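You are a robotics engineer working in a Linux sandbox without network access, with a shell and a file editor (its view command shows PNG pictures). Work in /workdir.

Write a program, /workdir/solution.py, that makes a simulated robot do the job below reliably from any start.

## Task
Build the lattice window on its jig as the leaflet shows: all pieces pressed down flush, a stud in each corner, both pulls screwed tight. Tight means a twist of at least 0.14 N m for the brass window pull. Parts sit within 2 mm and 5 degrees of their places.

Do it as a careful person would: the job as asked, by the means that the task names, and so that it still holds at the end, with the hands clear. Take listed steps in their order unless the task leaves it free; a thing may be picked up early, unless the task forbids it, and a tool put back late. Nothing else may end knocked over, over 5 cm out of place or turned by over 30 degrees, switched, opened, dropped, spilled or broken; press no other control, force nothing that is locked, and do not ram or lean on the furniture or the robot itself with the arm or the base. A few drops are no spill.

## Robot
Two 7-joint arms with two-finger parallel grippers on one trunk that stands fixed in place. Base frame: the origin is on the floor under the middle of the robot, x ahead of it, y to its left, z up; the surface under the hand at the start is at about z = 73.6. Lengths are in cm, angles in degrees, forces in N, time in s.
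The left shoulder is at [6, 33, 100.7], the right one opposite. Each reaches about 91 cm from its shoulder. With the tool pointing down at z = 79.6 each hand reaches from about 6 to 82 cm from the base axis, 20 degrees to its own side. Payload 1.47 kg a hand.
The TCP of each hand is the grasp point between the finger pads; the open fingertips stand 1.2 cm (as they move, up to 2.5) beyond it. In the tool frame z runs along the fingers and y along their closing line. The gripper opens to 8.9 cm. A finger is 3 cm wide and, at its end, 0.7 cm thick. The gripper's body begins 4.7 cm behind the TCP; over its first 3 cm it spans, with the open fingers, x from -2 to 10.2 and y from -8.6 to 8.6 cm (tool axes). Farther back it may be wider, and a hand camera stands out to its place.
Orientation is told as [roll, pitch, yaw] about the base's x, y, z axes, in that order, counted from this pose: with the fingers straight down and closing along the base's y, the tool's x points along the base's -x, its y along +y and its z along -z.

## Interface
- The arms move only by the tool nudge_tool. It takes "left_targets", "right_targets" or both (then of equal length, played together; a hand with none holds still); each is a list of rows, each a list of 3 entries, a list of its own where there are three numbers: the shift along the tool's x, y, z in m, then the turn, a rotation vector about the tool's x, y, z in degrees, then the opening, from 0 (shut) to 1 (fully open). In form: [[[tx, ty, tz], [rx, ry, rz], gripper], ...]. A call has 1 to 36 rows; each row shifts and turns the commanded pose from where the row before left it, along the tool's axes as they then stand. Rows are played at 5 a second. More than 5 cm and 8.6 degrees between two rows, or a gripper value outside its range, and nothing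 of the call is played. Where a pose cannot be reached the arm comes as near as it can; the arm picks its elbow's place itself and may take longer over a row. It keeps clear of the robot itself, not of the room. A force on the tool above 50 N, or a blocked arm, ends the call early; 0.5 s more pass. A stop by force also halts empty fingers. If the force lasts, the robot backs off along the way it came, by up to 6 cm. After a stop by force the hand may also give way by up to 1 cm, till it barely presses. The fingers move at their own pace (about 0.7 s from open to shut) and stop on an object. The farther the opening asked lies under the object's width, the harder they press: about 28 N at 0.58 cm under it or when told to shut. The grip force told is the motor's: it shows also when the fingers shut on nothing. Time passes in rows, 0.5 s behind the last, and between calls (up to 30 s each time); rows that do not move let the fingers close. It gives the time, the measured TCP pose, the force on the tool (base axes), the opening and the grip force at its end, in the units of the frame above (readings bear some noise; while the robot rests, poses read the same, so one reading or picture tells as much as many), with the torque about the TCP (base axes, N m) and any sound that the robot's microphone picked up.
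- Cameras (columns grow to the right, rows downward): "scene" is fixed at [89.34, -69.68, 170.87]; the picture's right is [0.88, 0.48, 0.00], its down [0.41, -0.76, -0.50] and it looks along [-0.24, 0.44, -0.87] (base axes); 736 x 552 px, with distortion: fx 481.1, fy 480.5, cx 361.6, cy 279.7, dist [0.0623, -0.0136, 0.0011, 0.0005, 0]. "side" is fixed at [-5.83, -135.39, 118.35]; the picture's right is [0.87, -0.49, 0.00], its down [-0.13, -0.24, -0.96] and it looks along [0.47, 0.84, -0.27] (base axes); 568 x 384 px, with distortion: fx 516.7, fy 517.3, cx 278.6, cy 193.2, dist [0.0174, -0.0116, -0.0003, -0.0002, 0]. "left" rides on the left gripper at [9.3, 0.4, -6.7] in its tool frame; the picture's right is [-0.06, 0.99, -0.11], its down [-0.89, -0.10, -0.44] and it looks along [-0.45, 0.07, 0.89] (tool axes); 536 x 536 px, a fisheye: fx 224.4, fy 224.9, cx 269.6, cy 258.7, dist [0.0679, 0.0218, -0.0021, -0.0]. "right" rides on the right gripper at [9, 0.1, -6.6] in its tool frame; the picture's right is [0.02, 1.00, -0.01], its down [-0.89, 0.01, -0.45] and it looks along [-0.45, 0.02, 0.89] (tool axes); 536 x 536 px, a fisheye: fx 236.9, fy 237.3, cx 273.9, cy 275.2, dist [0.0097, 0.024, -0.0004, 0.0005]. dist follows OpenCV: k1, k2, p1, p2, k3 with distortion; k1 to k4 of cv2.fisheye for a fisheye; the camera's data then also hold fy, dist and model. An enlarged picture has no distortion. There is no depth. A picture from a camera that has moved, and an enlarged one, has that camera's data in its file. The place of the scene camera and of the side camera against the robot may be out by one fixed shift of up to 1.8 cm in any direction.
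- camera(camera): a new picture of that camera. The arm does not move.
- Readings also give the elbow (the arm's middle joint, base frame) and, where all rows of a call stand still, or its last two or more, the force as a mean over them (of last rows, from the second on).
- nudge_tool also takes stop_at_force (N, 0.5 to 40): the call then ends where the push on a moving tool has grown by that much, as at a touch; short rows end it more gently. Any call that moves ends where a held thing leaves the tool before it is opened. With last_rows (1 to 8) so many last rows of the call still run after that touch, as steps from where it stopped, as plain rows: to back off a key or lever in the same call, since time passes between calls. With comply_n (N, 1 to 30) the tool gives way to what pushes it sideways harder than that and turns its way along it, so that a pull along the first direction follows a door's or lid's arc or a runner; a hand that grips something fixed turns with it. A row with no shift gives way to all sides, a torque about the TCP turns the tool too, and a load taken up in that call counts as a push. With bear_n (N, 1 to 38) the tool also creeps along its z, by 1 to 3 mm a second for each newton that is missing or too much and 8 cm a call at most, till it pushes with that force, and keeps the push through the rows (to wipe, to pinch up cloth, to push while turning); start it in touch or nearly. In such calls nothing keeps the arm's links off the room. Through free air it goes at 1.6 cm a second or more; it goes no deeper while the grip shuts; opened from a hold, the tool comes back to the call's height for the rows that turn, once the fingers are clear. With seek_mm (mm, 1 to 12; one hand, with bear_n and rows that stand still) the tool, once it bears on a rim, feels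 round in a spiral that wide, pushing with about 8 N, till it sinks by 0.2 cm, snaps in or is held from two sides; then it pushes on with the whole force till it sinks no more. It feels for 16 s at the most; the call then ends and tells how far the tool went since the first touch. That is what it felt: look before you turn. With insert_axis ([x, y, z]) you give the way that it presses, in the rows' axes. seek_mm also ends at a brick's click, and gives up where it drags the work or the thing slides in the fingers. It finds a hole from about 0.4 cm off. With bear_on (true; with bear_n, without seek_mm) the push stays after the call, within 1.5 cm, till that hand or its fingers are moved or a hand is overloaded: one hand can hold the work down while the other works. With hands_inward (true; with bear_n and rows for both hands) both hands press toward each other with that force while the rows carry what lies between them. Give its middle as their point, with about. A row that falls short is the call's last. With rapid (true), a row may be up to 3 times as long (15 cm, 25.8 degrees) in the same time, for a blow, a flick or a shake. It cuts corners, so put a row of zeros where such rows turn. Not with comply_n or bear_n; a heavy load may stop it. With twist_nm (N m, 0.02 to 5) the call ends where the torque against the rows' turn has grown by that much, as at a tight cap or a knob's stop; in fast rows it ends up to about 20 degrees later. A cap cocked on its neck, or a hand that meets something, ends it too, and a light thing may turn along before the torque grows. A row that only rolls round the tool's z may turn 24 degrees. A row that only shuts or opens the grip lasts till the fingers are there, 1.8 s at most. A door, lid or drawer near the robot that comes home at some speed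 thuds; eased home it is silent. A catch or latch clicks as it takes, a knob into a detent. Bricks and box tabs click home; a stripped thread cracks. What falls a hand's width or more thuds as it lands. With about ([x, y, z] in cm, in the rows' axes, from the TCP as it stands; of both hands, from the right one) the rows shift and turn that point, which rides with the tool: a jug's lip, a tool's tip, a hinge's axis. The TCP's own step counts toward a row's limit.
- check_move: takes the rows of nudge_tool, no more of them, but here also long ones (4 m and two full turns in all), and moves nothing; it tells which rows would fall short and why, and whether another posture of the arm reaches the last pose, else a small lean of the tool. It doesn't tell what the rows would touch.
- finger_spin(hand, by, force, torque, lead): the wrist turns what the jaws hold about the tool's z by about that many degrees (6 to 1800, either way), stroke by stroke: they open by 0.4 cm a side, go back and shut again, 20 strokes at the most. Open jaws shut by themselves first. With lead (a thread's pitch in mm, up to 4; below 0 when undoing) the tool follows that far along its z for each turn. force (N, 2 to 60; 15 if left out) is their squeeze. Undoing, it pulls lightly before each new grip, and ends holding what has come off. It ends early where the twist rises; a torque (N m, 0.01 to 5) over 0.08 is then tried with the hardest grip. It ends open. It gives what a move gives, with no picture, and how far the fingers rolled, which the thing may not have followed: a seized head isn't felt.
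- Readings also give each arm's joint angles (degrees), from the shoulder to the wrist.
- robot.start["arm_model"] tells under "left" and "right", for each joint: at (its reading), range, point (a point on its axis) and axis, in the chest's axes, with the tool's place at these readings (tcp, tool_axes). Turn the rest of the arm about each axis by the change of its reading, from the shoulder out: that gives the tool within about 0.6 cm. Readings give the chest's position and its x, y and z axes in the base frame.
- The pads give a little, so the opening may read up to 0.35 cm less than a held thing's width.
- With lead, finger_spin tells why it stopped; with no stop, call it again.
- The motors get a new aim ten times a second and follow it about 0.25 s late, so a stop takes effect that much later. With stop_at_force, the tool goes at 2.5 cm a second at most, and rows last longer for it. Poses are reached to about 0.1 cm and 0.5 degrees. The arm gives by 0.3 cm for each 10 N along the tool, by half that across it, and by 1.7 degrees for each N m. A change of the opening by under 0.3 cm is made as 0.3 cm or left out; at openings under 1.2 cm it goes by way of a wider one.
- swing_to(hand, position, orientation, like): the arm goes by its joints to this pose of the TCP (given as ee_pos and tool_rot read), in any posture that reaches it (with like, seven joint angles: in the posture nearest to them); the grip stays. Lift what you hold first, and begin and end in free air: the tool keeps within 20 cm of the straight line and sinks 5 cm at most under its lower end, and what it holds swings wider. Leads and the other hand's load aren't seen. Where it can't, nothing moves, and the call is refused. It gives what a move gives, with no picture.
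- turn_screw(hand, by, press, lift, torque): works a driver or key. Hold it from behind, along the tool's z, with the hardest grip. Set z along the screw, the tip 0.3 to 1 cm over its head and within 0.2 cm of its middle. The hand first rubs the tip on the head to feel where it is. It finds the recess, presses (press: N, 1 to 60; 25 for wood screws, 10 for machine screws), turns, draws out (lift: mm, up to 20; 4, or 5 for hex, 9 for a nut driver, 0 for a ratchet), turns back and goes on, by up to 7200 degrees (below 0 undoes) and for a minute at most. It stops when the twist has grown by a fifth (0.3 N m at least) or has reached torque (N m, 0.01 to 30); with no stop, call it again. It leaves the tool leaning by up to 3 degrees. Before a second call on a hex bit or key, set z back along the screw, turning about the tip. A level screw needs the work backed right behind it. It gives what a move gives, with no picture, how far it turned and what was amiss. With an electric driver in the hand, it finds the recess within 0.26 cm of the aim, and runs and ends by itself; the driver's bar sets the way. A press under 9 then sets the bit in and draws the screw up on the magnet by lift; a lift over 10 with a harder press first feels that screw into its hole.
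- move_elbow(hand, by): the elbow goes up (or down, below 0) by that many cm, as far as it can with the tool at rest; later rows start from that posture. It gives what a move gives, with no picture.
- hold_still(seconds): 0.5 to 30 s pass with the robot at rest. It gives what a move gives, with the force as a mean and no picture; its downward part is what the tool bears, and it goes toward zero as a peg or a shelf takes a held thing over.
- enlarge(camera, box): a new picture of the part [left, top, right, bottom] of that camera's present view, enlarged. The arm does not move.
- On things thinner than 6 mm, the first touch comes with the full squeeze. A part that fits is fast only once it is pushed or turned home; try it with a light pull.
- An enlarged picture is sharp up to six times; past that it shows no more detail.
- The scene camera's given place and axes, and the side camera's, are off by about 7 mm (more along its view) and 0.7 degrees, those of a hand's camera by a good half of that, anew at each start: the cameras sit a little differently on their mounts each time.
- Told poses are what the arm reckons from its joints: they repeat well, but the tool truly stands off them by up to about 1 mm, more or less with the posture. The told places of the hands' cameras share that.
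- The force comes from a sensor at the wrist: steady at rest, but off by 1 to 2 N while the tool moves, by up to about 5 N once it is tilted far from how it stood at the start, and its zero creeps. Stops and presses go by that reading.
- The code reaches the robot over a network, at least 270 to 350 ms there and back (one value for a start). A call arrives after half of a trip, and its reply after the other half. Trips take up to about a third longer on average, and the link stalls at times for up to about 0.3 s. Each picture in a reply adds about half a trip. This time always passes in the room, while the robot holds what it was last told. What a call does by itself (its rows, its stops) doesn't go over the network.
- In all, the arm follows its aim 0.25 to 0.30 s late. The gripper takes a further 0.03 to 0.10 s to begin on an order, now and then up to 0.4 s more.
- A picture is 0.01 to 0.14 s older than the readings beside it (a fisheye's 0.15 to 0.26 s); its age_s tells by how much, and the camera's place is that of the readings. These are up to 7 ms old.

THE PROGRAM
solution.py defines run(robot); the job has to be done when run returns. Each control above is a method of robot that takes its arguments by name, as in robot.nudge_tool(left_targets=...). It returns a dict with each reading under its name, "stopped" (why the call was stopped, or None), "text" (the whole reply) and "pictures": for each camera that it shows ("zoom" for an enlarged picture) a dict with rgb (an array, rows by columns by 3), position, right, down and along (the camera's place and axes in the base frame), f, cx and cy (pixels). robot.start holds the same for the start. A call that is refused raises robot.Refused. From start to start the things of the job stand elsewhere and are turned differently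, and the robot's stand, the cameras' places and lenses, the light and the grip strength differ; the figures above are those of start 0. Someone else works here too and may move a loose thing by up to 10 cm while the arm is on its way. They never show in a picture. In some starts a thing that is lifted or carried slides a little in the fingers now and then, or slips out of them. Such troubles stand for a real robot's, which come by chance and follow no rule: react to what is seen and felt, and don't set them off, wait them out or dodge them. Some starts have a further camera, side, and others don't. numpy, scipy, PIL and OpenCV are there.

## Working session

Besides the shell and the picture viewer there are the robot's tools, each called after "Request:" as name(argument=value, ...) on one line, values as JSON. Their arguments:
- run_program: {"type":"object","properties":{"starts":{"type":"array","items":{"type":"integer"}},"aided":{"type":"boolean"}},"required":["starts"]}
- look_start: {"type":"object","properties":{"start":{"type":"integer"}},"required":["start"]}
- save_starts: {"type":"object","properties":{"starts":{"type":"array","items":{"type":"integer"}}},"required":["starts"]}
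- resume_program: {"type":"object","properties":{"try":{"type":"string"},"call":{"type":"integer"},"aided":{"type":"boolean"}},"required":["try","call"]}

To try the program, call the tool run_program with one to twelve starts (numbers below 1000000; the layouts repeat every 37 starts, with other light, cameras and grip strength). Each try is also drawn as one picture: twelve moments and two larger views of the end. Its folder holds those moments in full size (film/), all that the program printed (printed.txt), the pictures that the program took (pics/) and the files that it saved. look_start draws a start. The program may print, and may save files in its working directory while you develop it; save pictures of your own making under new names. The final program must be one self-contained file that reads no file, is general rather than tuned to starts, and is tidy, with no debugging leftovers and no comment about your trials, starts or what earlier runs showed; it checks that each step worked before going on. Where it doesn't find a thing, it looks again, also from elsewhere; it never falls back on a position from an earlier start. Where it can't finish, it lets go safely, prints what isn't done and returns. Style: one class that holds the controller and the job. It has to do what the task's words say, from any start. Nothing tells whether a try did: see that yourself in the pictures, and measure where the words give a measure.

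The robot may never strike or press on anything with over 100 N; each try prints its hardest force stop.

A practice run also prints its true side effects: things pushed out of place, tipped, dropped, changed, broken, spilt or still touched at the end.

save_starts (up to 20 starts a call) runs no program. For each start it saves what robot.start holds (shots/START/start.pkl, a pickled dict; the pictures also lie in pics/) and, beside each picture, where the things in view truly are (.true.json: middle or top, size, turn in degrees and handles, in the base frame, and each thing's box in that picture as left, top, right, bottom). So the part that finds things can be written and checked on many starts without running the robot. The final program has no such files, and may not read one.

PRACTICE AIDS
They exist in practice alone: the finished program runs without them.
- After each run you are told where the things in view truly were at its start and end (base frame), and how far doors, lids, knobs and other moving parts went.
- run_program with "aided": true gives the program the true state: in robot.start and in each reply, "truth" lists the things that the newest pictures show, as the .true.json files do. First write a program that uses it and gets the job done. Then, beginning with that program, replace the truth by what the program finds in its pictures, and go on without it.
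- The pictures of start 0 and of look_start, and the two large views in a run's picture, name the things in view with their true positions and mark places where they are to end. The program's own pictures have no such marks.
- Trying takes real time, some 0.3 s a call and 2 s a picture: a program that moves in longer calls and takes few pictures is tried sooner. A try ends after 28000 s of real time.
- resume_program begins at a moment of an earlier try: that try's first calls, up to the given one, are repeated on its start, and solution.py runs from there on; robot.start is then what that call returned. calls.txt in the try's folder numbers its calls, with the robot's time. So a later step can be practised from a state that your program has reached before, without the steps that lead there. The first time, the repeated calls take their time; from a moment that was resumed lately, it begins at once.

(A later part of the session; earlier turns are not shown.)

```bash
cd /workdir && cat src/h_small.py src/i_job.py
```

```text
    # ------------------------------------------------------------ the studs and pulls

    def turned_grasps(self, thing):
        """The ways in which either hand can take a stud or pull by its head, as it lies."""
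        shape, obstacles, grasps = thing.shape, self.obstacles(thing), []
        for spin, pitch in itertools.product(range(0, 360, 15), range(-180, 180, 5)):
            frame = thing.pose @ tool_pose(shape.head * Z, spin, pitch)
            lean = angle_between(frame[:3, 2], -Z)
            if lean > 63 or abs(frame[2, 1]) > 0.25:
                continue
            strains = {hand: self.strain(hand, frame @ shift(0, 0, -2)) for hand in HANDS}
            for side, depth in shape.grips if min(strains.values()) < np.inf else ():
                hold = tool_pose(shape.head * Z, 0, pitch) @ shift(-side, 0, depth - 2.5)
                pose = thing.pose @ turn(spin * Z) @ hold
                opening, play = self.best_opening(pose, shape.width + 0.1, obstacles)
                cost = 0.03 * lean + 6 * abs(frame[2, 1]) + self.head_cost(side, depth, play)
                grasps += [Record(hand=hand, reach=turn(spin * Z) @ hold, hold=hold, width=shape.width,
                                  opening=opening, cost=cost + strain + self.swing_cost(hand, pose))
                           for hand, strain in strains.items() if play > 0.04 and strain < np.inf]
        best = {}
        for grasp in sorted(grasps, key=lambda grasp: grasp.cost):
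            best.setdefault((grasp.hand, grasp.hold.tobytes()), grasp)
        return list(best.values())

    def swing_cost(self, hand, pose):
        """A small cost for turning the camera away from pointing outwards."""
        return 0.004 * abs(heading(-apply(inverse(pose), self.shoulder(hand))))

    def askew_grasps(self, thing):
        """Grasps at any angle to a lying stud or pull, good only for laying it down elsewhere."""
        obstacles, grasps = self.obstacles(thing), []
        points = corners_of(thing.shape, thing.pose)
        for yaw, pitch, (side, depth) in itertools.product(range(0, 360, 10), (0, 20), thing.shape.grips):
            pose = tool_pose(head_of(thing), yaw, pitch) @ shift(-side, 0, depth - 2.5)
            x, y, z = apply(inverse(pose), points).T
            between = y[(np.abs(x) < 1.7) & (z < 2.6)]
            pose, width = pose @ shift(0, (between.max() + between.min()) / 2, 0), np.ptp(between)
            opening, play = self.best_opening(pose, round(width, 1), obstacles)
            hold = inverse(thing.pose) @ pose
            cost = 0.03 * pitch + width + self.head_cost(side, depth, play)
            grasps += [Record(hand=hand, reach=hold, hold=hold, width=width, opening=opening,
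                              cost=cost + self.strain(hand, pose) + self.swing_cost(hand, pose))
                       for hand in HANDS if play > 0.04]
        return sorted(grasps, key=lambda grasp: grasp.cost)

    def head_cost(self, side, depth, play):
        """A cost for taking a head near the edge of the pads, or with little room."""
        return 0.8 * abs(side) + 3 * max(0, 0.6 - depth) + 40 * max(0, 0.45 - play) ** 2 + self.whim()

    def turned_plan(self, thing, grasps, targets):
        """The best grasp and target for a stud or pull; the fingers may stop it short of a seat."""
        obstacles, best = self.obstacles(thing), Record(cost=np.inf)
        seats = [(target, target.pose @ turn(spin * Z)) for target in targets for spin in target.spins]
        for grasp, (target, seat) in itertools.product(grasps, seats):
            if grasp.cost + target.cost >= best.cost:
                continue
            pose = seat @ grasp.hold
            short = max(0, target.surface + 0.17 - apply(pose, 2.5 * Z)[2] + 1.5 * abs(pose[2, 0]))
            pose, lean = raised(pose, short), np.degrees(np.arccos(np.clip(-pose[2, 2], -1, 1)))
            if short > target.leeway or lean > 63:
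                continue
            cost = (grasp.cost + target.cost + 0.03 * lean + 2 * short
                    + self.strain(grasp.hand, pose) + self.swing_cost(grasp.hand, pose))
            if cost < best.cost:
                opening, play = self.best_opening(raised(pose, 0.2), round(grasp.width, 1) + 0.1, obstacles)
                cost += 40 * max(0, 0.35 - play) ** 2 + self.whim()
                if cost < best.cost and play > 0.2:
                    best = Record(cost=cost, grasp=grasp, target=target, seat=raised(seat, short),
                                  short=short, opening=opening)
        return best

    def window_holes(self, shape):
        return [hole(shape, self.jig @ place, 0, place) for place in self.free(shape)]

    def rack_mouths(self):
        return [apply(rack.pose, top) for rack in self.loose(RACK) for top in RACK_HOLES]

    def in_rack(self, thing):
        return any(norm(apply(thing.pose, thing.shape.pin * Z) - top) < 0.7 for top in self.rack_mouths())

    def rack_holes(self, thing):
        """The rack's empty holes; none for a thing that is in one already."""
        heads = [head_of(other) for other in self.others(thing) if other.shape.turned]
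        return [hole(thing.shape, shift(*top - thing.shape.pin * Z), 5 + 0.04 * abs(top[1]))
                for top in self.rack_mouths()
                if not self.in_rack(thing) and all(norm(head - top - Z) > 2.3 for head in heads)]

    def beds(self, thing):
        """Free spots to lay a stud or pull on its side, such that a leaning hand can take it up."""
        shape, obstacles, spots = thing.shape, self.obstacles(thing), []
        leaning = tool_pose(shape.head * Z, 0, -35) @ shift(0.9, 0, -2.4)
        for x, y in itertools.product(range(-9, 4, 3), range(-42, 43, 3)):
            spot = apply(self.jig, [x, y, 0 if abs(y) < 17 else -BOARD])
            if gap_to(obstacles, spot + lathe((0, 0.3), (1.5, 0.3), (3, 0.3))) > 0.25:
                for yaw in range(0, 360, 30):
                    pose = axis_pose(shape, spot + 1.3 * Z, turn(yaw * Z)[:3, 0]) @ leaning
                    cost = min(self.strain(hand, pose) + 3 * self.swing_cost(hand, pose) for hand in HANDS)
                    if cost < 4 and gap_to(obstacles, apply(pose, hand_points(4.0))) > 0.5:
                        spots.append((cost + 0.04 * abs(y) + self.whim(), yaw, *spot))
        beds = []
        for (cost, yaw, *spot), tilt in itertools.product(sorted(spots)[:40], (90, 106)):
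            pose = turn(yaw * Z) @ turn(tilt * Y) @ shift(0, 0, -shape.head)
            pose = shift(*spot) @ raised(pose, -corners_of(shape, pose)[:, 2].min())
            beds.append(Record(pose=pose, place=None, surface=spot[2], leeway=0.55, spins=(0, 180),
                               cost=12 + cost + 0.02 * tilt, mouth=None))
        return beds

    def next_move(self, thing, goals):
        """A move into one of the goals, else to the rack, else onto its side for a better grasp."""
        grasps = self.turned_grasps(thing)
        plan = self.turned_plan(thing, grasps, goals + self.rack_holes(thing))
        if plan.cost > 16:
            grasps += self.askew_grasps(thing) if abs(thing.pose[2, 2]) < 0.95 else []
            plan = min(plan, self.turned_plan(thing, grasps, self.beds(thing)), key=lambda plan: plan.cost)
        return plan

    def skirt(self, hand, goal):
        """Carries a small part round the window, whose cells it could not be fetched out of."""
        start, end = apply(inverse(self.jig), [self.aim[hand][:3, 3], goal[:3, 3]])[:, :2]
        corners = [np.array([-14.5, side * 18.5]) for side in (1, -1)]
        beside = np.array([end[0], np.sign(end[1]) * 18.5])
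        routes = [[*way, *last] for count in range(3) for way in itertools.permutations(corners, count)
                  for last in ([], [beside])]

        def length(route):
            legs = list(zip([start] + route, route + [end]))
            crossed = sum((np.abs(np.linspace(a, b, 40)) < [9, 12.5]).all(1).any() for a, b in legs)
            return sum(norm(b - a) + 1 for a, b in legs) + 100 * crossed

        for point in min(routes, key=length):
            via = shift(*self.jig[:3, :2] @ (point - end)) @ goal
            via[2, 3] = self.table + 9
            if self.stretch(hand, via) < 64:
                self.travel(hand, via, step=3.0)

    def set_turned(self, thing, plan):
        """Carries a held stud or pull to its target and lets go; puts it back if it won't go in."""
        hand, hold, shape, target = plan.grasp.hand, plan.grasp.hold, thing.shape, plan.target
        seat, depth = plan.seat, shape.pin - plan.short
        if target.place is not None:
            seat = shift(*(self.jig @ target.place - target.pose)[:3, 3]) @ seat
            self.skirt(hand, seat @ hold)
        if self.travel(hand, raised(seat @ hold, depth + 2.2), step=3.0) or not self.holds(plan.grasp):
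            return False
        if target.mouth is not None:
            mouth = apply(seat, depth * Z)
            view = self.look(hand, mouth + 1.5 * Z, 80)
            hidden = grown(silhouette(view, shape.solids, view.tool @ inverse(hold)), 4)
            seat = shift(*find_hole(view, mouth, hidden)) @ seat
            if target.place is not None:
                hold = raised(hold, self.touch_beside(hand, raised(seat @ hold, depth)))
                hold = fit_held_turned(view, shape, hold)
        goal = seat @ hold
        self.settle(hand, raised(goal, depth + 0.5))
        if not self.holds(plan.grasp):
            return False
        threaded = shape is PULL and target.place is not None
        if not (threaded and self.dip(hand, raised(goal, depth - 0.16))):
            self.line(hand, goal, 0.2, rest=1, stop_at_force=4)
            log("  lowered", (self.tool(hand) - goal)[:3, 3], "of", depth, self.reading[hand + "_contact_force"])
            if target.mouth is not None and self.seek(hand, goal, min(0.55, depth - 0.2)) > depth - 0.2:
                self.put_back(hand, thing.pose @ plan.grasp.reach, plan.grasp.opening)
                return False
        held, plan.strayed = self.holds(plan.grasp), norm((self.tool(hand) - goal)[:2, 3]) > 0.45
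        self.release(hand, plan.opening)
        thing.pose = raised(seat, -plan.short)
        return held

    def touch_beside(self, hand, pose):
        """Sets the tip of a held part on the wood beside its hole; gives how much too early it touches."""
        pose = pose @ shift(0, 0.8, 0)
        self.line(hand, raised(pose, 1.0), 0.5, rest=2)
        touched = self.line(hand, raised(pose, -0.6), 0.12, stop_at_force=3)
        early = (self.tool(hand) - pose)[2, 3] if touched else 0.0
        log("  beside", early, bool(touched), self.force(hand))
        self.line(hand, raised(self.aim[hand], 0.8), 0.4)
        return early

    def dip(self, hand, pose):
        """Dips the tip of a held pull into its hole; tells whether it met nothing.

        It is best dropped from there: its thread catches with a jerk, which
        a firm grip would pass on to the window.
        """
        idle = self.force(hand)
        stopped = self.line(hand, pose, 0.17, rest=3, stop_at_force=4)
        log("  DIP", (self.tool(hand) - pose)[:3, 3], self.force(hand) - idle, bool(stopped))
        return not stopped and norm(self.force(hand) - idle) < 1.3

    def put_back(self, hand, pose, opening):
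        """Sets what a hand holds down where it came from."""
        log("PUT BACK")
        self.skirt(hand, pose)
        self.travel(hand, raised(pose, 2.5))
        self.line(hand, pose, 0.2, stop_at_force=4)
        self.release(hand, opening)

    def move_turned(self, thing, plan):
        """Carries out a move of a stud or pull; tells whether it worked."""
        log("move", thing.shape.name, plan.cost, "from", head_of(thing), thing.pose[:3, 2], "to", plan.seat[:3, 3], plan.seat[:3, 2], plan.short, plan.opening)
        moved = self.take(thing, plan.grasp) and self.set_turned(thing, plan)
        if moved and plan.target.place is not None and not plan.strayed:
            return self.fasten(thing, plan.target.place)
        return moved and self.inspect(thing) > PLAIN or self.forget(thing)

    def fasten(self, thing, place):
        """Presses a stud home or screws a pull tight; tells whether it then is at its proper height."""
        thing.place, thing.pose = place, self.jig @ place
        if thing.shape is PULL and not self.screw(thing):
            return self.forget(thing)
        return not abs(self.press(thing, thing.shape.height * Z) + 0.08) > FLUSH or self.forget(thing)

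    def add_turned(self, shape):
        """Moves one loose stud or pull on towards a hole in the window.

        A pull that already stands in its hole may have taken the thread, and is not lifted.
        """
        for thing, place in itertools.product(self.loose(shape), self.free(shape)):
            x, y, z = apply(inverse(self.jig @ place), head_of(thing)) - shape.head * Z
            if np.hypot(x, y) < 0.4 and z < (0.65 if shape is PULL else 1.1) and thing.pose[2, 2] > 0.96:
                log("LODGED", shape.name, x, y, z)
                return self.fasten(thing, place)
        moves = [(thing, self.next_move(thing, self.window_holes(shape))) for thing in self.loose(shape)]
        thing, plan = min(moves, key=lambda move: move[1].cost)
        if plan.cost == np.inf:
            self.drag(thing)
            return self.forget(thing)
        return self.move_turned(thing, plan)

    def clearing_move(self):
        """A move of a stud or pull that stands on the jig or touches a loose piece, if there is one."""
        pieces = [part for thing in self.loose(*PIECES) for part in prisms_of(thing)]
        for thing in self.loose(PULL) + self.loose(STUD) if pieces else ():
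            touching = gap_to(np.array(pieces), corners_of(thing.shape, thing.pose)) < 0.2
            if self.on_jig(thing) or touching and abs(thing.pose[2, 2]) > 0.3:
                plan = self.next_move(thing, [])
                if plan.cost < (np.inf if self.on_jig(thing) else 22):
                    return thing, plan
        return None

    # ------------------------------------------------------------ screwing a pull in

    def strokes(self, thing):
        """The hand that screws a pull in, its pose at the start of a stroke and the stroke's angle."""
        options = []
        for hand, pitch, span in itertools.product(HANDS, (0, 10, 18, 26), (180, 90, 45)):
            hold = tool_pose((PULL.head + 0.15) * Z, 0, pitch) @ shift(0, 0, -1.8)
            for first in range(0, 360, 10):
                poses = [shift(*thing.pose[:3, 3]) @ turn(angle * Z) @ hold
                         for angle in np.linspace(first, first - span, 7)]
                cost = max(self.strain(hand, pose) for pose in poses) + 0.05 * pitch + 60 / span
                options.append((cost + 0.2 * (hand != self.active), hand, poses[0], span))
        return min(options, key=operator.itemgetter(0))[1:]

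    def twist(self, hand, point):
        """The torque (N m) on a hand about the upright through a point."""
        lever = (self.tool(hand)[:3, 3] - point) / 100
        return self.reading[hand + "_wrist_torque"][2] + np.cross(lever, self.force(hand))[2]

    def stroke(self, hand, start, axis, angle, span):
        """Turns a gripped pull on from an angle, slowly once it binds; gives the angle reached."""
        twist, idle = 0.0, self.twist(hand, axis)
        if all(abs(self.grip(hand, 0.0) - PULL.width) > 0.5 for _ in range(2)):
            return None
        while twist < TIGHT + 0.05 and angle < span:
            if twist < 0.06:
                angles = np.linspace(angle, span, int(span - angle) // 3 + 2)[1:]
                if not self.play(hand, [spun(start, axis, -at) for at in angles], twist_nm=0.08):
                    return span
                angle = norm(turn_of(inverse(start) @ self.tool(hand)))
            angle += 2
            self.play(hand, [spun(start, axis, -angle)] * 3)
            twist = self.twist(hand, axis) - idle
        return angle

    def screw(self, thing):
        """Turns a pull in, stroke by stroke; tells whether it is tight.

        The sensor's zero drifts as the wrist turns, so the twist that counts
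        is the one that vanishes when the fingers open.
        """
        hand, start, span = self.strokes(thing)
        axis = thing.pose[:3, 3].copy()
        log("screw", hand, angle_between(start[:3, 2], -Z), span)
        self.use(hand)
        self.opening[hand] = 3.7
        if self.travel(hand, raised(start, 2.5)) or self.line(hand, start, 0.4, rest=2, stop_at_force=6):
            return False
        angle = total = twist = 0.0
        while twist < TIGHT and total < 6 * 360:
            angle = self.stroke(hand, start, axis, angle, span)
            if angle is None:
                break
            gripped = self.twist(hand, axis)
            self.grip(hand, 3.7)
            twist = gripped - self.twist(hand, axis)
            log("  stroke", total + angle, twist) if abs(twist) > 0.06 or angle < span else None
            back = 45 * (angle // 45) * (twist < TIGHT)
            self.play(hand, [spun(start, axis, min(at, back) - angle) for at in np.arange(0, back + 8, 7.5)])
            self.realign(hand)
            angle, total = angle - back, total + back
        self.release(hand, 3.7)
        print(f"A pull was turned up to a twist of {twist:.2f} N m.")
        return twist >= TIGHT

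    # ------------------------------------------------------------ the whole job

    def let_go(self):
        """Lowers whatever a hand still holds until it rests on something, and opens."""
        for hand in HANDS:
            if self.opening[hand] == 0 and self.reading[hand + "_width"] > 0.4:
                drop = self.table + 2.5 - self.aim[hand][2, 3]
                self.line(hand, raised(self.aim[hand], drop), 0.4, stop_at_force=4)
                self.release(hand, self.reading[hand + "_width"] + 1.2)

    def advance(self):
        """Makes one move in the first step that isn't done; tells whether it worked."""
        shape = next(shape for shape, _ in STEPS if self.free(shape))
        move = self.clearing_move()
        if move:
            return self.move_turned(*move)
        if not self.loose(shape):
            return False
        done = self.add_turned(shape) if shape.turned else self.add_piece(shape)
        return done and self.window_whole()

    def window_whole(self):
        """Looks whether every part that has been built in is in its place."""
        view = self.look_down(self.active, self.jig[0, 3] - 4, self.jig[1, 3], 27)
        return all(still_there([view], thing, self.others(thing)) for thing in self.built())

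    def build_on(self):
        """Brings the window one part further; after a move that fails it looks at everything again."""
        count, self.setbacks = len(self.built()), 0
        for _ in range(24):
            try:
                done = self.advance()
            except self.robot.Refused as refusal:
                print("A move was refused:", refusal)
                done = False
            if not done:
                self.let_go()
                if self.setbacks == MOST_SETBACKS:
                    break
                self.setbacks += 1
                log("SETBACK", self.setbacks)
                print(f"A move for part {count + 1} failed; looking at everything again.")
                self.survey()
            if len(self.built()) > count:
                return True
        return False

    def build(self):
        """Goes through the leaflet's steps in their order, as far as they can be done."""
        for hand in HANDS:
            self.park(hand)
        if not self.locate_jig():
            print("The jig was not found.")
            return
        self.survey()
        while any(self.free(shape) for shape, _ in STEPS) and self.build_on():
            pass

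    def finish(self):
        """Lets go, takes the hands clear and reports."""
        self.let_go()
        for hand in HANDS:
            self.park(hand)
            self.grip(hand, FULL_OPENING)
        left = [f"{len(self.free(shape))} x {shape.name}" for shape, _ in STEPS if self.free(shape)]
        print("Not built in: " + ", ".join(left) + "." if left else "The window is built.")


def run(robot):
    builder = WindowBuilder(robot)
    try:
        builder.build()
    except robot.Refused as refusal:
        print("A move was refused:", refusal)
    finally:
        builder.finish()
```

Request:
run_program(starts=[59,22,79,80,81,82,83,84,85,86,87,88])

```text
start 59: the program crashed; ended at 2332 s after 1255 calls; force stops 0; side effects: none; picture: runs/053_start59/film.png
truly, at the start (base frame, cm): long frame piece middle [58.6, -38.5, 74.9], turned -179.0 degrees; long frame piece middle [59.3, 27.3, 74.9], turned 8.0 degrees; long lattice bar middle [57.6, 31.7, 74.9], turned 3.0 degrees; long lattice bar middle [71.8, -42.5, 74.9], turned -1.0 degrees; long lattice bar middle [58.9, 22.1, 74.9], turned -178.0 degrees; short frame piece middle [68.3, 53.0, 74.9], turned 173.0 degrees; short frame piece middle [63.9, -50.5, 74.9], turned -171.0 degrees; short lattice bar middle [62.1, -29.2, 74.9], turned 9.0 degrees; short lattice bar middle [58.4, -34.5, 74.9], turned 1.0 degrees; short lattice bar middle [60.1, -20.4, 74.9], turned 9.0 degrees; short lattice bar middle [59.0, 40.7, 74.9], turned 24.0 degrees; short lattice bar middle [53.2, -24.8, 74.9], turned -179.0 degrees; iron corner stud middle [39.2, -2.5, 75.5], turned -173.0 degrees; iron corner stud middle [47.9, -14.5, 75.5], turned 50.0 degrees; iron corner stud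 middle [40.3, 18.5, 75.5], turned -156.0 degrees; iron corner stud middle [63.0, -16.4, 75.5], turned -79.0 degrees
truly, at the end (base frame, cm): long frame piece middle [71.0, 1.0, 76.1], turned -89.0 degrees; long frame piece middle [51.3, 0.7, 76.1], turned -89.0 degrees; long lattice bar middle [56.6, 0.8, 76.1], turned -89.0 degrees; long lattice bar middle [65.8, 0.9, 76.1], turned 91.0 degrees; long lattice bar middle [61.2, 0.8, 76.1], turned 91.0 degrees; short frame piece middle [61.0, 14.6, 76.1], turned -179.0 degrees; short frame piece middle [61.4, -13.0, 76.1], turned -179.0 degrees; short lattice bar middle [61.2, -3.6, 76.1], turned 1.0 degrees; short lattice bar middle [61.3, -8.0, 76.1], turned 1.0 degrees; short lattice bar middle [61.1, 5.2, 76.1], turned 1.0 degrees; short lattice bar middle [61.1, 9.6, 76.1], turned 1.0 degrees; short lattice bar middle [61.2, 0.8, 76.1], turned -179.0 degrees; iron corner stud middle [71.2, -12.8, 76.9], turned -169.0 degrees; iron corner stud middle [51.5, -13.0, 76.9], turned 64.0 degrees; iron corner stud middle [51.2, 14.5, 76.9], turned -170.0 degrees; iron corner stud middle [70.8, 14.7, 76.9], turned -5.0 degrees
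 7.44] [-0.03 -0.02  3.01]
[2305] SETBACK 1
A move for part 18 failed; looking at everything again.
[2306]   STOP the pose is out of reach [ 43.51 -28.26   7.45] [18.31 33.47 11.76]
[2308]   STOP the pose is out of reach [ 43.51 -28.26   7.44] [-2.69 36.47 11.77]
[2310]   STOP the pose is out of reach [ 43.51 -28.26   7.44] [-2.69 60.47 11.77]
[2311]   STOP the pose is out of reach [ 43.51 -28.26   7.44] [18.31 52.47 11.77]
[2313]   STOP the pose is out of reach [ 43.51 -28.26   7.44] [16.31 72.47 11.77]
[2314]   STOP the pose is out of reach [ 43.51 -28.26   7.44] [-3.51 66.26 21.53]
[2315]   STOP the pose is out of reach [ 40.05 -37.98  28.9 ] [21.77 26.19 -9.69]
[2318]   STOP the pose is out of reach [ 40.05 -37.98  28.9 ] [ 0.77 26.19 -9.69]
[2320]   STOP the pose is out of reach [ 40.05 -37.98  28.9 ] [ 0.77  2.19 -9.69]
[2322]   STOP the pose is out of reach [ 40.05 -37.98  28.9 ] [21.77  8.19 -9.69]
[2325] leaflet 0.2 77.63 8.73 -0.75
[2325]   THERE? long frame piece 696 0.67
[2330]   realign [ 20.3  -26.23   5.09]
A move was refused: row 1 steps farther than a row can; nothing moved
[2332]   realign [  7.41   1.6  -11.84]
Traceback (most recent call last):
  File "solution.py", line 2073, in run
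    _run(robot)
    ~~~~^^^^^^^
  File "solution.py", line 2056, in run
    builder.finish()
    ~~~~~~~~~~~~~~^^
  File "solution.py", line 2043, in finish
    self.park(hand)
    ~~~~~~~~~^^^^^^
  File "solution.py", line 1046, in park
    self.travel(hand, home, clearance=16, step=4.5)
    ~~~~~~~~~~~^^^^^^^^^^^^^^^^^^^^^^^^^^^^^^^^^^^^
  File "solution.py", line 999, in travel
    return self.play(hand, path + [goal] * 2) or self.realign(hand)
                                                 ~~~~~~~~~~~~^^^^^^
  File "solution.py", line 1007, in realign
    return self.play(hand, [goal] * 3)
           ~~~~~~~~~^^^^^^^^^^^^^^^^^^
  File "solution.py", line 934, in play
    self.reading = self.robot.nudge_tool(**targets, **options)
                   ~~~~~~~~~~~~~~~~~~~~~^^^^^^^^^^^^^^^^^^^^^^
Refused: row 1 steps farther than a row can; nothing moved

start 22: the program ran to its end; ended at 1831 s after 837 calls; force stops 0; side effects: none; picture: runs/053_start22/film.png
truly, at the start (base frame, cm): long frame piece middle [58.6, -38.5, 75.6], turned -179.0 degrees; long frame piece middle [59.3, 27.3, 75.6], turned 8.0 degrees; long lattice bar middle [57.6, 31.7, 75.6], turned 3.0 degrees; long lattice bar middle [71.8, -42.5, 75.6], turned -1.0 degrees; long lattice bar middle [58.9, 22.1, 75.6], turned -178.0 degrees; short frame piece middle [68.3, 53.0, 75.6], turned 173.0 degrees; short frame piece middle [63.9, -50.5, 75.6], turned -171.0 degrees; short lattice bar middle [62.1, -29.2, 75.6], turned 9.0 degrees; short lattice bar middle [58.4, -34.5, 75.6], turned 1.0 degrees; short lattice bar middle [60.1, -20.4, 75.6], turned 9.0 degrees; short lattice bar middle [59.0, 40.7, 75.6], turned 24.0 degrees; short lattice bar middle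 [53.2, -24.8, 75.6], turned -179.0 degrees; iron corner stud middle [39.2, -2.5, 76.2], turned -173.0 degrees; iron corner stud middle [47.9, -14.5, 76.2], turned 50.0 degrees; iron corner stud middle [40.3, 18.5, 76.2], turned -156.0 degrees; iron corner stud middle [63.0, -16.4, 76.2], turned -79.0 degrees
truly, at the end (base frame, cm): long frame piece middle [51.3, 0.7, 76.8], turned -89.0 degrees; long frame piece middle [71.0, 0.9, 76.8], turned -89.0 degrees; long lattice bar middle [56.6, 0.7, 76.8], turned -89.0 degrees; long lattice bar middle [65.8, 0.8, 76.8], turned 91.0 degrees; long lattice bar middle [61.2, 0.8, 76.8], turned 91.0 degrees; short frame piece middle [61.0, 14.6, 76.8], turned -179.0 degrees; short frame piece middle [61.3, -13.0, 76.8], turned -179.0 degrees; short lattice bar middle [61.2, -3.6, 76.8], turned 1.0 degrees; short lattice bar middle [61.3, -8.0, 76.8], turned 1.0 degrees; short lattice bar middle [61.1, 5.2, 76.8], turned 1.0 degrees; short lattice bar middle [61.0, 9.6, 76.8], turned 1.0 degrees; short lattice bar middle [61.1, 0.8, 76.8], turned -179.0 degrees; iron corner stud middle [71.2, -12.9, 77.6], turned -171.0 degrees; iron corner stud middle [51.5, -13.1, 77.6], turned 61.0 degrees; iron corner stud middle [51.2, 14.4, 77.6], turned -168.0 degrees; iron corner stud middle [70.8, 14.7, 77.6], turned -8.0 degrees
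0.02 [-0.6, 0.5, 0.4] None
The window is built.
                                                                                                                                                                                                                                                                                                                                                                                                                                                                                                                                                                                                                                                                                                                                                                                                                                                                                                                                                                                                                                                                                                                                                                                                                                                                                                                                                                                                                                                                                                                                                                                                                                                                                                                                                                                                                                                                                                                                                                                                                                                                                                                                                                                                                                                                                                                                                                                                                                                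                                                                                                  .

start 79: the program ran to its end; ended at 1653 s after 773 calls; force stops 0; side effects: none; picture: runs/053_start79/film.png
truly, at the start (base frame, cm): long frame piece middle [55.8, 28.9, 75.7], turned -13.0 degrees; long frame piece middle [54.8, -57.9, 75.7], turned -3.0 degrees; long lattice bar middle [49.7, -51.2, 75.7], turned 165.0 degrees; long lattice bar middle [61.0, 21.2, 75.7], turned 2.0 degrees; long lattice bar middle [50.3, -36.9, 75.7], turned 179.0 degrees; short frame piece middle [48.3, -46.1, 75.7], turned 169.0 degrees; short frame piece middle [54.5, 7.0, 75.7], turned -172.0 degrees; short lattice bar middle [52.8, -31.6, 75.7], turned 173.0 degrees; short lattice bar middle [52.6, -40.0, 75.7], turned -180.0 degrees; short lattice bar middle [68.4, 34.3, 75.7], turned -29.0 degrees; short lattice bar middle [58.0, -73.6, 75.7], turned -26.0 degrees; short lattice bar middle [57.2, 15.3, 75.7], turned -177.0 degrees; iron corner stud middle [39.6, 17.3, 76.2], turned 159.0 degrees; iron corner stud middle [56.1, 11.6, 76.2], turned 141.0 degrees; iron corner stud middle [34.9, -11.4, 76.2], turned -7.0 degrees; iron corner stud middle [35.1, -17.4, 76.2], turned 102.0 degrees
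truly, at the end (base frame, cm): long frame piece middle [47.3, -13.2, 76.9], turned -96.0 degrees; long frame piece middle [66.8, -15.2, 76.9], turned 84.0 degrees; long lattice bar middle [61.6, -14.7, 76.9], turned -96.0 degrees; long lattice bar middle [57.0, -14.2, 76.9], turned -96.0 degrees; long lattice bar middle [52.5, -13.7, 76.9], turned -96.0 degrees; short frame piece middle [55.7, -27.9, 76.9], turned 174.0 degrees; short frame piece middle [58.4, -0.5, 76.9], turned 174.0 degrees; short lattice bar middle [57.0, -14.2, 76.9], turned 174.0 degrees; short lattice bar middle [56.6, -18.6, 76.9], turned 174.0 degrees; short lattice bar middle [57.9, -5.5, 76.9], turned -6.0 degrees; short lattice bar middle [56.2, -23.0, 76.9], turned -6.0 degrees; short lattice bar middle [57.5, -9.8, 76.9], turned 174.0 degrees; iron corner stud middle [48.7, 0.5, 77.6], turned 141.0 degrees; iron corner stud middle [45.9, -26.9, 77.6], turned 110.0 degrees; iron corner stud middle [65.4, -28.9, 77.6], turned -31.0 degrees; iron corner stud middle [68.2, -1.5, 77.6], turned 94.0 degrees
0.06 [0.2, -0.4, 0.0] None
The window is built.
                                                                                                                                                                                                                                                                                                                                                                                                                                                                                                                                                                                                                                                                                                                                                                                                                                                                                                                                                                                                                                                                                                                                                                                                                                                                                                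                                                                                                                                                                                                                                                                                                                                                                                                                                                                                                                                                                                                                                                                                                                                                                                                                                                                                                                                                                                                                                                                                                                                                                                                                                                  .

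start 80: the program ran to its end; ended at 1725 s after 832 calls; force stops 0; side effects: none; picture: runs/053_start80/film.png
truly, at the start (base frame, cm): long frame piece middle [61.2, -41.0, 75.2], turned 35.0 degrees; long frame piece middle [52.6, 29.9, 75.2], turned 1.0 degrees; long lattice bar middle [55.0, 37.1, 75.2], turned -4.0 degrees; long lattice bar middle [55.8, 49.9, 75.2], turned 2.0 degrees; long lattice bar middle [58.7, 42.8, 75.2], turned 3.0 degrees; short frame piece middle [49.3, 22.5, 75.2], turned -167.0 degrees; short frame piece middle [55.8, -24.3, 75.2], turned -2.0 degrees; short lattice bar middle [60.1, -57.8, 75.2], turned -7.0 degrees; short lattice bar middle [55.2, -31.4, 75.2], turned -4.0 degrees; short lattice bar middle [35.7, -23.7, 75.2], turned -83.0 degrees; short lattice bar middle [61.6, -17.4, 75.2], turned -6.0 degrees; short lattice bar middle [42.3, -34.6, 75.2], turned -75.0 degrees; iron corner stud middle [55.9, 21.6, 75.8], turned -140.0 degrees; iron corner stud middle [35.4, 18.5, 75.8], turned -22.0 degrees; iron corner stud middle [35.8, -2.3, 75.8], turned -140.0 degrees; iron corner stud middle [44.7, -4.2, 75.8], turned -70.0 degrees
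truly, at the end (base frame, cm): long frame piece middle [48.2, 1.6, 76.4], turned 91.0 degrees; long frame piece middle [67.9, 2.0, 76.4], turned -89.0 degrees; long lattice bar middle [53.5, 1.7, 76.4], turned -89.0 degrees; long lattice bar middle [58.1, 1.8, 76.4], turned -89.0 degrees; long lattice bar middle [62.7, 1.9, 76.4], turned -89.0 degrees; short frame piece middle [57.8, 15.7, 76.4], turned -179.0 degrees; short frame piece middle [58.3, -11.9, 76.4], turned 1.0 degrees; short lattice bar middle [58.3, -6.9, 76.4], turned 1.0 degrees; short lattice bar middle [58.1, 1.9, 76.4], turned 1.0 degrees; short lattice bar middle [57.9, 10.7, 76.4], turned 1.0 degrees; short lattice bar middle [58.0, 6.3, 76.4], turned 1.0 degrees; short lattice bar middle [58.2, -2.5, 76.4], turned 1.0 degrees; iron corner stud middle [67.6, 15.8, 77.2], turned 136.0 degrees; iron corner stud middle [68.2, -11.7, 77.2], turned -62.0 degrees; iron corner stud middle [48.0, 15.5, 77.2], turned -131.0 degrees; iron corner stud middle [48.5, -12.1, 77.2], turned -62.0 degrees
0.02 [-1.0, 0.3, 1.1] None
The window is built.
                                                                                                                                                                                                                                                                                                                                                                                                                                                                                                                                                                                                                                                                                                                                                                                                                                                                                                                                                                                                                                                                                                                                                                                                                                                                                                                     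                                                                                                                                                                                                                                                                                                                                                                                                                                                                                                                                                                                                                                                                                                                                                                                                                                                                                                                                                                                                                                                                                                                                                                                                                             .

start 81: the program ran to its end; ended at 1851 s after 871 calls; force stops 0; side effects: none; picture: runs/053_start81/film.png
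truly, at the start (base frame, cm): long frame piece middle [72.4, 25.1, 73.9], turned 5.0 degrees; long frame piece middle [61.7, 31.5, 73.9], turned 10.0 degrees; long lattice bar middle [64.2, 54.1, 73.9], turned -12.0 degrees; long lattice bar middle [61.6, 43.4, 73.9], turned -2.0 degrees; long lattice bar middle [67.7, -47.4, 73.9], turned 177.0 degrees; short frame piece middle [71.7, -31.5, 73.9], turned -6.0 degrees; short frame piece middle [65.8, -19.1, 73.9], turned 0.0 degrees; short lattice bar middle [60.8, -26.8, 73.9], turned -6.0 degrees; short lattice bar middle [66.6, -14.9, 73.9], turned 175.0 degrees; short lattice bar middle [61.7, 35.7, 73.9], turned 7.0 degrees; short lattice bar middle [65.9, -38.8, 73.9], turned 5.0 degrees; short lattice bar middle [74.0, -41.8, 73.9], turned 11.0 degrees; iron corner stud middle [47.6, 14.3, 74.5], turned -146.0 degrees; iron corner stud middle [56.7, -0.4, 74.5], turned 7.0 degrees; iron corner stud middle [55.9, -8.1, 74.5], turned -60.0 degrees; iron corner stud middle [49.8, -11.0, 74.5], turned 99.0 degrees
truly, at the end (base frame, cm): long frame piece middle [59.8, 6.1, 75.1], turned -88.0 degrees; long frame piece middle [79.4, 6.8, 75.1], turned -88.0 degrees; long lattice bar middle [74.2, 6.6, 75.1], turned -88.0 degrees; long lattice bar middle [69.6, 6.5, 75.1], turned -88.0 degrees; long lattice bar middle [65.0, 6.3, 75.1], turned -88.0 degrees; short frame piece middle [70.1, -7.3, 75.1], turned 2.0 degrees; short frame piece middle [69.1, 20.2, 75.1], turned 2.0 degrees; short lattice bar middle [69.6, 6.5, 75.1], turned 2.0 degrees; short lattice bar middle [69.4, 10.8, 75.1], turned -178.0 degrees; short lattice bar middle [69.3, 15.2, 75.1], turned 2.0 degrees; short lattice bar middle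 [69.8, 2.1, 75.1], turned 2.0 degrees; short lattice bar middle [69.9, -2.3, 75.1], turned 2.0 degrees; iron corner stud middle [59.3, 19.9, 75.9], turned -169.0 degrees; iron corner stud middle [79.0, 20.5, 75.9], turned 11.0 degrees; iron corner stud middle [79.9, -7.0, 75.9], turned 143.0 degrees; iron corner stud middle [60.3, -7.7, 75.9], turned 85.0 degrees
ealign [-0.23 -0.26 -0.1 ]
The window is built.
                                                                                                                                                                                                                                                                                                                                                                                                                                                                                                                                                                                                                                                                                                                                                                                                                                                                                                                                                                                                                                                                                                                                                                                                                                                                                                                                                                                                                                                                                                                                                                                                                                                                                                                                                                                                                                                                                                                                                                                                                                                                 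                                                                                                                                                                                                                                                                                                                                                                                                                                                                                 .

start 82: the program ran to its end; ended at 1724 s after 770 calls; force stops 0; side effects: none; picture: runs/053_start82/film.png
truly, at the start (base frame, cm): long frame piece middle [66.4, -59.0, 75.8], turned 142.0 degrees; long frame piece middle [68.4, 24.0, 75.8], turned 170.0 degrees; long lattice bar middle [69.7, -38.0, 75.8], turned 175.0 degrees; long lattice bar middle [70.4, 17.9, 75.8], turned 170.0 degrees; long lattice bar middle [68.5, 32.4, 75.8], turned -17.0 degrees; short frame piece middle [71.6, 43.7, 75.8], turned -169.0 degrees; short frame piece middle [76.0, 34.8, 75.8], turned 167.0 degrees; short lattice bar middle [71.0, -33.5, 75.8], turned -1.0 degrees; short lattice bar middle [67.6, -22.1, 75.8], turned 180.0 degrees; short lattice bar middle [67.1, -41.3, 75.8], turned -6.0 degrees; short lattice bar middle [68.7, -48.1, 75.8], turned -11.0 degrees; short lattice bar middle [72.9, -28.8, 75.8], turned 174.0 degrees; iron corner stud middle [52.7, -3.6, 76.4], turned -9.0 degrees; iron corner stud middle [60.3, -10.5, 76.4], turned -36.0 degrees; iron corner stud middle [54.2, 14.3, 76.4], turned 144.0 degrees; iron corner stud middle [55.4, -30.5, 76.4], turned 111.0 degrees
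truly, at the end (base frame, cm): long frame piece middle [84.1, -4.2, 77.0], turned -92.0 degrees; long frame piece middle [64.4, -3.4, 77.0], turned 88.0 degrees; long lattice bar middle [74.3, -3.8, 77.0], turned -92.0 degrees; long lattice bar middle [78.9, -4.0, 77.0], turned -92.0 degrees; long lattice bar middle [69.7, -3.6, 77.0], turned -92.0 degrees; short frame piece middle [74.8, 10.0, 77.0], turned 178.0 degrees; short frame piece middle [73.8, -17.6, 77.0], turned 178.0 degrees; short lattice bar middle [74.3, -3.8, 77.0], turned -2.0 degrees; short lattice bar middle [74.6, 5.0, 77.0], turned 178.0 degrees; short lattice bar middle [74.1, -8.2, 77.0], turned -2.0 degrees; short lattice bar middle [73.9, -12.6, 77.0], turned -2.0 degrees; short lattice bar middle [74.4, 0.6, 77.0], turned 178.0 degrees; iron corner stud middle [65.0, 10.3, 77.8], turned 8.0 degrees; iron corner stud middle [84.6, 9.6, 77.8], turned -80.0 degrees; iron corner stud middle [64.0, -17.2, 77.8], turned 120.0 degrees; iron corner stud middle [83.6, -17.9, 77.8], turned 143.0 degrees
ealign [-0.3  -0.08 -0.32]
The window is built.
                                                                                                                                                                                                                                                                                                                                                                                                                                                                                                                                                                                                                                                                                                                                                                                                                                                                                                                                                                                                                                                                                                                                                                                                                                                                                                           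                                                                                                                                                                                                                                                                                                                                                                                                                                                                                                                                                                                                                                                                                                                                                                                                                                                                                                                                                                                                                                                                                                                                                                                                                                       .

start 83: the program ran to its end; ended at 1584 s after 745 calls; force stops 0; side effects: none; picture: runs/053_start83/film.png
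truly, at the start (base frame, cm): long frame piece middle [69.5, -55.5, 75.8], turned 5.0 degrees; long frame piece middle [62.0, 24.0, 75.8], turned -179.0 degrees; long lattice bar middle [84.2, -46.8, 75.8], turned -166.0 degrees; long lattice bar middle [67.9, 17.4, 75.8], turned -168.0 degrees; long lattice bar middle [66.3, 11.4, 75.8], turned -177.0 degrees; short frame piece middle [70.0, -61.4, 75.8], turned -179.0 degrees; short frame piece middle [60.2, 33.2, 75.8], turned -7.0 degrees; short lattice bar middle [45.0, -36.0, 75.8], turned 88.0 degrees; short lattice bar middle [62.7, -40.8, 75.8], turned -17.0 degrees; short lattice bar middle [61.5, 28.5, 75.8], turned -2.0 degrees; short lattice bar middle [63.7, -36.8, 75.8], turned 160.0 degrees; short lattice bar middle [63.3, -27.4, 75.8], turned -174.0 degrees; iron corner stud middle [47.7, 9.7, 76.4], turned 10.0 degrees; iron corner stud middle [52.2, -11.6, 76.4], turned -77.0 degrees; iron corner stud middle [52.6, -22.4, 76.4], turned -90.0 degrees; iron corner stud middle [50.3, 18.2, 76.4], turned -26.0 degrees
truly, at the end (base frame, cm): long frame piece middle [75.1, -8.1, 77.0], turned 92.0 degrees; long frame piece middle [55.4, -8.7, 77.0], turned 92.0 degrees; long lattice bar middle [69.9, -8.3, 77.0], turned -88.0 degrees; long lattice bar middle [65.3, -8.4, 77.0], turned 92.0 degrees; long lattice bar middle [60.7, -8.6, 77.0], turned 92.0 degrees; short frame piece middle [65.7, -22.2, 77.0], turned -178.0 degrees; short frame piece middle [64.9, 5.4, 77.0], turned 2.0 degrees; short lattice bar middle [65.2, -8.4, 77.0], turned -178.0 degrees; short lattice bar middle [65.5, -17.2, 77.0], turned 2.0 degrees; short lattice bar middle [65.0, 0.4, 77.0], turned 2.0 degrees;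 short lattice bar middle [65.4, -12.8, 77.0], turned -178.0 degrees; short lattice bar middle [65.1, -4.0, 77.0], turned -178.0 degrees; iron corner stud middle [55.1, 5.1, 77.8], turned 15.0 degrees; iron corner stud middle [75.5, -21.9, 77.8], turned -79.0 degrees; iron corner stud middle [74.7, 5.6, 77.8], turned -115.0 degrees; iron corner stud middle [55.9, -22.5, 77.8], turned -54.0 degrees
.01 [0.0, -0.5, -0.1] None
The window is built.
                                                                                                                                                                                                                                                                                                                                                                                                                                                                                                                                                                                                                                                                                                                                                                                                                                                                                                                                                                                                                                                                                                                                                                                                                                                                                                                                                                                                                                                                                                                                                                                                                                                                                                                                                                                                                                                                                                                                                                                                                               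                                                                                                                                                                                                                                                                                                                                                                                                                                                                                                                   .

start 84: the program ran to its end; ended at 1641 s after 731 calls; force stops 0; side effects: none; picture: runs/053_start84/film.png
truly, at the start (base frame, cm): long frame piece middle [65.0, 29.9, 74.1], turned 8.0 degrees; long frame piece middle [62.8, 35.2, 74.1], turned 10.0 degrees; long lattice bar middle [76.0, 49.5, 74.1], turned -171.0 degrees; long lattice bar middle [75.1, -37.9, 74.1], turned 1.0 degrees; long lattice bar middle [70.9, 58.1, 74.1], turned 165.0 degrees; short frame piece middle [71.9, -11.3, 74.1], turned 15.0 degrees; short frame piece middle [67.9, -27.0, 74.1], turned 179.0 degrees; short lattice bar middle [73.4, -22.8, 74.1], turned -8.0 degrees; short lattice bar middle [72.8, -16.4, 74.1], turned -173.0 degrees; short lattice bar middle [68.1, -31.9, 74.1], turned 6.0 degrees; short lattice bar middle [62.9, 40.8, 74.1], turned -175.0 degrees; short lattice bar middle [76.0, -45.3, 74.1], turned 160.0 degrees; iron corner stud middle [48.9, 6.1, 74.7], turned 35.0 degrees; iron corner stud middle [54.9, 16.1, 74.7], turned 174.0 degrees; iron corner stud middle [47.7, -2.9, 74.7], turned 93.0 degrees; iron corner stud middle [55.7, -13.2, 74.7], turned -107.0 degrees
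truly, at the end (base frame, cm): long frame piece middle [78.5, 9.6, 75.3], turned -85.0 degrees; long frame piece middle [59.0, 8.1, 75.3], turned -85.0 degrees; long lattice bar middle [73.3, 9.2, 75.3], turned 95.0 degrees; long lattice bar middle [64.1, 8.5, 75.3], turned 95.0 degrees; long lattice bar middle [68.7, 8.9, 75.3], turned 95.0 degrees; short frame piece middle [67.7, 22.6, 75.3], turned 4.0 degrees; short frame piece middle [69.8, -4.9, 75.3], turned -176.0 degrees; short lattice bar middle [68.7, 8.8, 75.3], turned 5.0 degrees; short lattice bar middle [68.4, 13.2, 75.3], turned -175.0 degrees; short lattice bar middle [69.1, 4.4, 75.3], turned 5.0 degrees; short lattice bar middle [68.0, 17.6, 75.3], turned -175.0 degrees; short lattice bar middle [69.4, 0.1, 75.3], turned -175.0 degrees; iron corner stud middle [79.6, -4.1, 76.1], turned 14.0 degrees; iron corner stud middle [77.4, 23.4, 76.1], turned 157.0 degrees; iron corner stud middle [60.1, -5.6, 76.1], turned 85.0 degrees; iron corner stud middle [57.9, 21.8, 76.1], turned -76.0 degrees
.02 [-0.3, -0.7, 0.9] None
The window is built.
                                                                                                                                                                                                                                                                                                                                                                                                                                                                                                                                                                                                                                                                                                                                                                                                                                                                                                                                                                                                                                                                                                                                                                                                                                                                                                                     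                                                                                                                                                                                                                                                                                                                                                                                                                                                                                                                                                                                                                                                                                                                                                                                                                                                                                                                                                                                                                                                                                                                                                                                                                             .

start 85: the program ran to its end; ended at 2144 s after 1023 calls; force stops 0; side effects: none; picture: runs/053_start85/film.png
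truly, at the start (base frame, cm): long frame piece middle [51.9, 18.6, 75.3], turned 2.0 degrees; long frame piece middle [51.8, 24.7, 75.3], turned -175.0 degrees; long lattice bar middle [55.1, 29.3, 75.3], turned 7.0 degrees; long lattice bar middle [55.2, -49.3, 75.3], turned -11.0 degrees; long lattice bar middle [65.8, -31.3, 75.3], turned -7.0 degrees; short frame piece middle [58.6, -22.7, 75.3], turned -12.0 degrees; short frame piece middle [53.1, 36.3, 75.3], turned 12.0 degrees; short lattice bar middle [54.2, -57.2, 75.3], turned 179.0 degrees; short lattice bar middle [62.5, 34.0, 75.3], turned 8.0 degrees; short lattice bar middle [56.7, -42.3, 75.3], turned 6.0 degrees; short lattice bar middle [59.0, -37.5, 75.3], turned 3.0 degrees; short lattice bar middle [65.5, -46.8, 75.3], turned 175.0 degrees; iron corner stud middle [38.2, -9.5, 75.9], turned 154.0 degrees; iron corner stud middle [37.6, -1.9, 75.9], turned 43.0 degrees; iron corner stud middle [36.6, 12.8, 75.9], turned 73.0 degrees; iron corner stud middle [53.6, -27.0, 75.9], turned 117.0 degrees
truly, at the end (base frame, cm): long frame piece middle [70.3, -1.5, 76.5], turned 93.0 degrees; long frame piece middle [50.7, -2.4, 76.5], turned 93.0 degrees; long lattice bar middle [60.5, -1.9, 76.5], turned -87.0 degrees; long lattice bar middle [55.9, -2.2, 76.5], turned 93.0 degrees; long lattice bar middle [65.1, -1.7, 76.5], turned 93.0 degrees; short frame piece middle [61.2, -15.7, 76.5], turned 3.0 degrees; short frame piece middle [59.8, 11.8, 76.5], turned 2.0 degrees; short lattice bar middle [60.9, -10.7, 76.5], turned -177.0 degrees; short lattice bar middle [60.1, 6.8, 76.5], turned 3.0 degrees; short lattice bar middle [60.5, -1.9, 76.5], turned -177.0 degrees; short lattice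 bar middle [60.3, 2.5, 76.5], turned 3.0 degrees; short lattice bar middle [60.7, -6.3, 76.5], turned -177.0 degrees; iron corner stud middle [51.3, -16.1, 77.3], turned 138.0 degrees; iron corner stud middle [71.0, -15.3, 77.3], turned 29.0 degrees; iron corner stud middle [69.6, 12.3, 77.3], turned -6.0 degrees; iron corner stud middle [50.0, 11.4, 77.3], turned 155.0 degrees
0.0 [-0.1, -0.1, 0.4] None
The window is built.
                                                                                                                                                                                                                                                                                                                                                                                                                                                                                                                                                                                                                                                                                                                                                                                                                                                                                                                                                                                                                                                                                                                                                                                                                                                                                                                                                                                                                                                                                                                                                                                                                                                                                                                                                                                                                                                                                                                                                                                                                                                  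                                                                                                                                                                                                                                                                                                                                                                                                                                                                                                .

start 86: the program ran to its end; ended at 1781 s after 803 calls; force stops 0; side effects: none; picture: runs/053_start86/film.png
truly, at the start (base frame, cm): long frame piece middle [65.4, -41.3, 75.8], turned -9.0 degrees; long frame piece middle [65.2, -12.5, 75.8], turned -179.0 degrees; long lattice bar middle [65.9, -35.9, 75.8], turned 178.0 degrees; long lattice bar middle [60.2, -47.4, 75.8], turned -5.0 degrees; long lattice bar middle [60.8, 31.8, 75.8], turned 1.0 degrees; short frame piece middle [57.6, 49.3, 75.8], turned 178.0 degrees; short frame piece middle [59.0, -17.7, 75.8], turned 0.0 degrees; short lattice bar middle [62.7, -23.1, 75.8], turned 2.0 degrees; short lattice bar middle [61.8, 42.3, 75.8], turned -172.0 degrees; short lattice bar middle [58.5, -31.5, 75.8], turned 0.0 degrees; short lattice bar middle [63.1, 36.9, 75.8], turned 180.0 degrees; short lattice bar middle [72.6, 27.9, 75.8], turned -174.0 degrees; iron corner stud middle [52.3, 21.9, 76.4], turned 128.0 degrees; iron corner stud middle [44.0, 9.3, 76.4], turned -106.0 degrees; iron corner stud middle [53.6, 3.7, 76.4], turned -76.0 degrees; iron corner stud middle [59.9, -27.3, 76.4], turned -95.0 degrees
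truly, at the end (base frame, cm): long frame piece middle [56.6, 7.1, 77.0], turned 91.0 degrees; long frame piece middle [76.2, 7.3, 77.0], turned 91.0 degrees; long lattice bar middle [66.4, 7.2, 77.0], turned -89.0 degrees; long lattice bar middle [61.8, 7.1, 77.0], turned 91.0 degrees; long lattice bar middle [71.0, 7.2, 77.0], turned -89.0 degrees; short frame piece middle [66.2, 21.0, 77.0], turned -179.0 degrees; short frame piece middle [66.5, -6.6, 77.0], turned 0.0 degrees; short lattice bar middle [66.4, 2.8, 77.0], turned 1.0 degrees; short lattice bar middle [66.3, 16.0, 77.0], turned -179.0 degrees; short lattice bar middle [66.4, -1.6, 77.0], turned 1.0 degrees; short lattice bar middle [66.3, 11.6, 77.0], turned -179.0 degrees; short lattice bar middle [66.4, 7.2, 77.0], turned -179.0 degrees; iron corner stud middle [76.0, 21.0, 77.8], turned 117.0 degrees; iron corner stud middle [56.4, 20.8, 77.8], turned -110.0 degrees; iron corner stud middle [76.3, -6.5, 77.8], turned -45.0 degrees; iron corner stud middle [56.7, -6.7, 77.8], turned -55.0 degrees
ealign [-0.01 -0.22 -0.13]
The window is built.
                                                                                                                                                                                                                                                                                                                                                                                                                                                                                                                                                                                                                                                                                                                                                                                                                                                                                                                                                                                                                                                                                                                                                                                                                                                                                                                 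                                                                                                                                                                                                                                                                                                                                                                                                                                                                                                                                                                                                                                                                                                                                                                                                                                                                                                                                                                                                                                                                                                                                                                                                                                 .

start 87: the program ran to its end; ended at 1849 s after 872 calls; force stops 0; side effects: none; picture: runs/053_start87/film.png
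truly, at the start (base frame, cm): long frame piece middle [66.4, 35.4, 74.0], turned 2.0 degrees; long frame piece middle [60.8, 22.8, 74.0], turned 5.0 degrees; long lattice bar middle [73.5, -47.0, 74.0], turned -171.0 degrees; long lattice bar middle [72.7, -32.4, 74.0], turned 175.0 degrees; long lattice bar middle [61.9, 49.5, 74.0], turned 22.0 degrees; short frame piece middle [63.7, -56.4, 74.0], turned -23.0 degrees; short frame piece middle [58.9, 29.6, 74.0], turned -3.0 degrees; short lattice bar middle [67.4, -26.5, 74.0], turned 3.0 degrees; short lattice bar middle [66.3, -36.4, 74.0], turned -5.0 degrees; short lattice bar middle [78.2, -41.0, 74.0], turned -1.0 degrees; short lattice bar middle [66.4, 17.6, 74.0], turned 11.0 degrees; short lattice bar middle [67.9, -19.7, 74.0], turned -177.0 degrees; iron corner stud middle [46.6, -2.9, 74.6], turned -34.0 degrees; iron corner stud middle [55.0, 10.8, 74.6], turned 98.0 degrees; iron corner stud middle [48.4, 16.4, 74.6], turned 93.0 degrees; iron corner stud middle [50.2, -20.2, 74.6], turned -16.0 degrees
truly, at the end (base frame, cm): long frame piece middle [79.0, 0.0, 75.2], turned -85.0 degrees; long frame piece middle [59.4, -1.6, 75.2], turned -85.0 degrees; long lattice bar middle [64.6, -1.2, 75.2], turned -85.0 degrees; long lattice bar middle [69.2, -0.8, 75.2], turned -85.0 degrees; long lattice bar middle [73.8, -0.4, 75.2], turned -85.0 degrees; short frame piece middle [70.4, -14.5, 75.2], turned 5.0 degrees; short frame piece middle [67.9, 12.9, 75.2], turned 5.0 degrees; short lattice bar middle [69.6, -5.2, 75.2], turned 5.0 degrees; short lattice bar middle [70.0, -9.6, 75.2], turned 5.0 degrees; short lattice bar middle [68.8, 3.6, 75.2], turned 5.0 degrees; short lattice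 bar middle [68.4, 8.0, 75.2], turned 5.0 degrees; short lattice bar middle [69.2, -0.8, 75.2], turned -175.0 degrees; iron corner stud middle [58.2, 12.1, 76.0], turned -16.0 degrees; iron corner stud middle [80.2, -13.7, 76.0], turned 122.0 degrees; iron corner stud middle [77.7, 13.8, 76.0], turned 100.0 degrees; iron corner stud middle [60.7, -15.3, 76.0], turned -8.0 degrees
0.01 [-0.7, 1.3, 0.0] None
The window is built.
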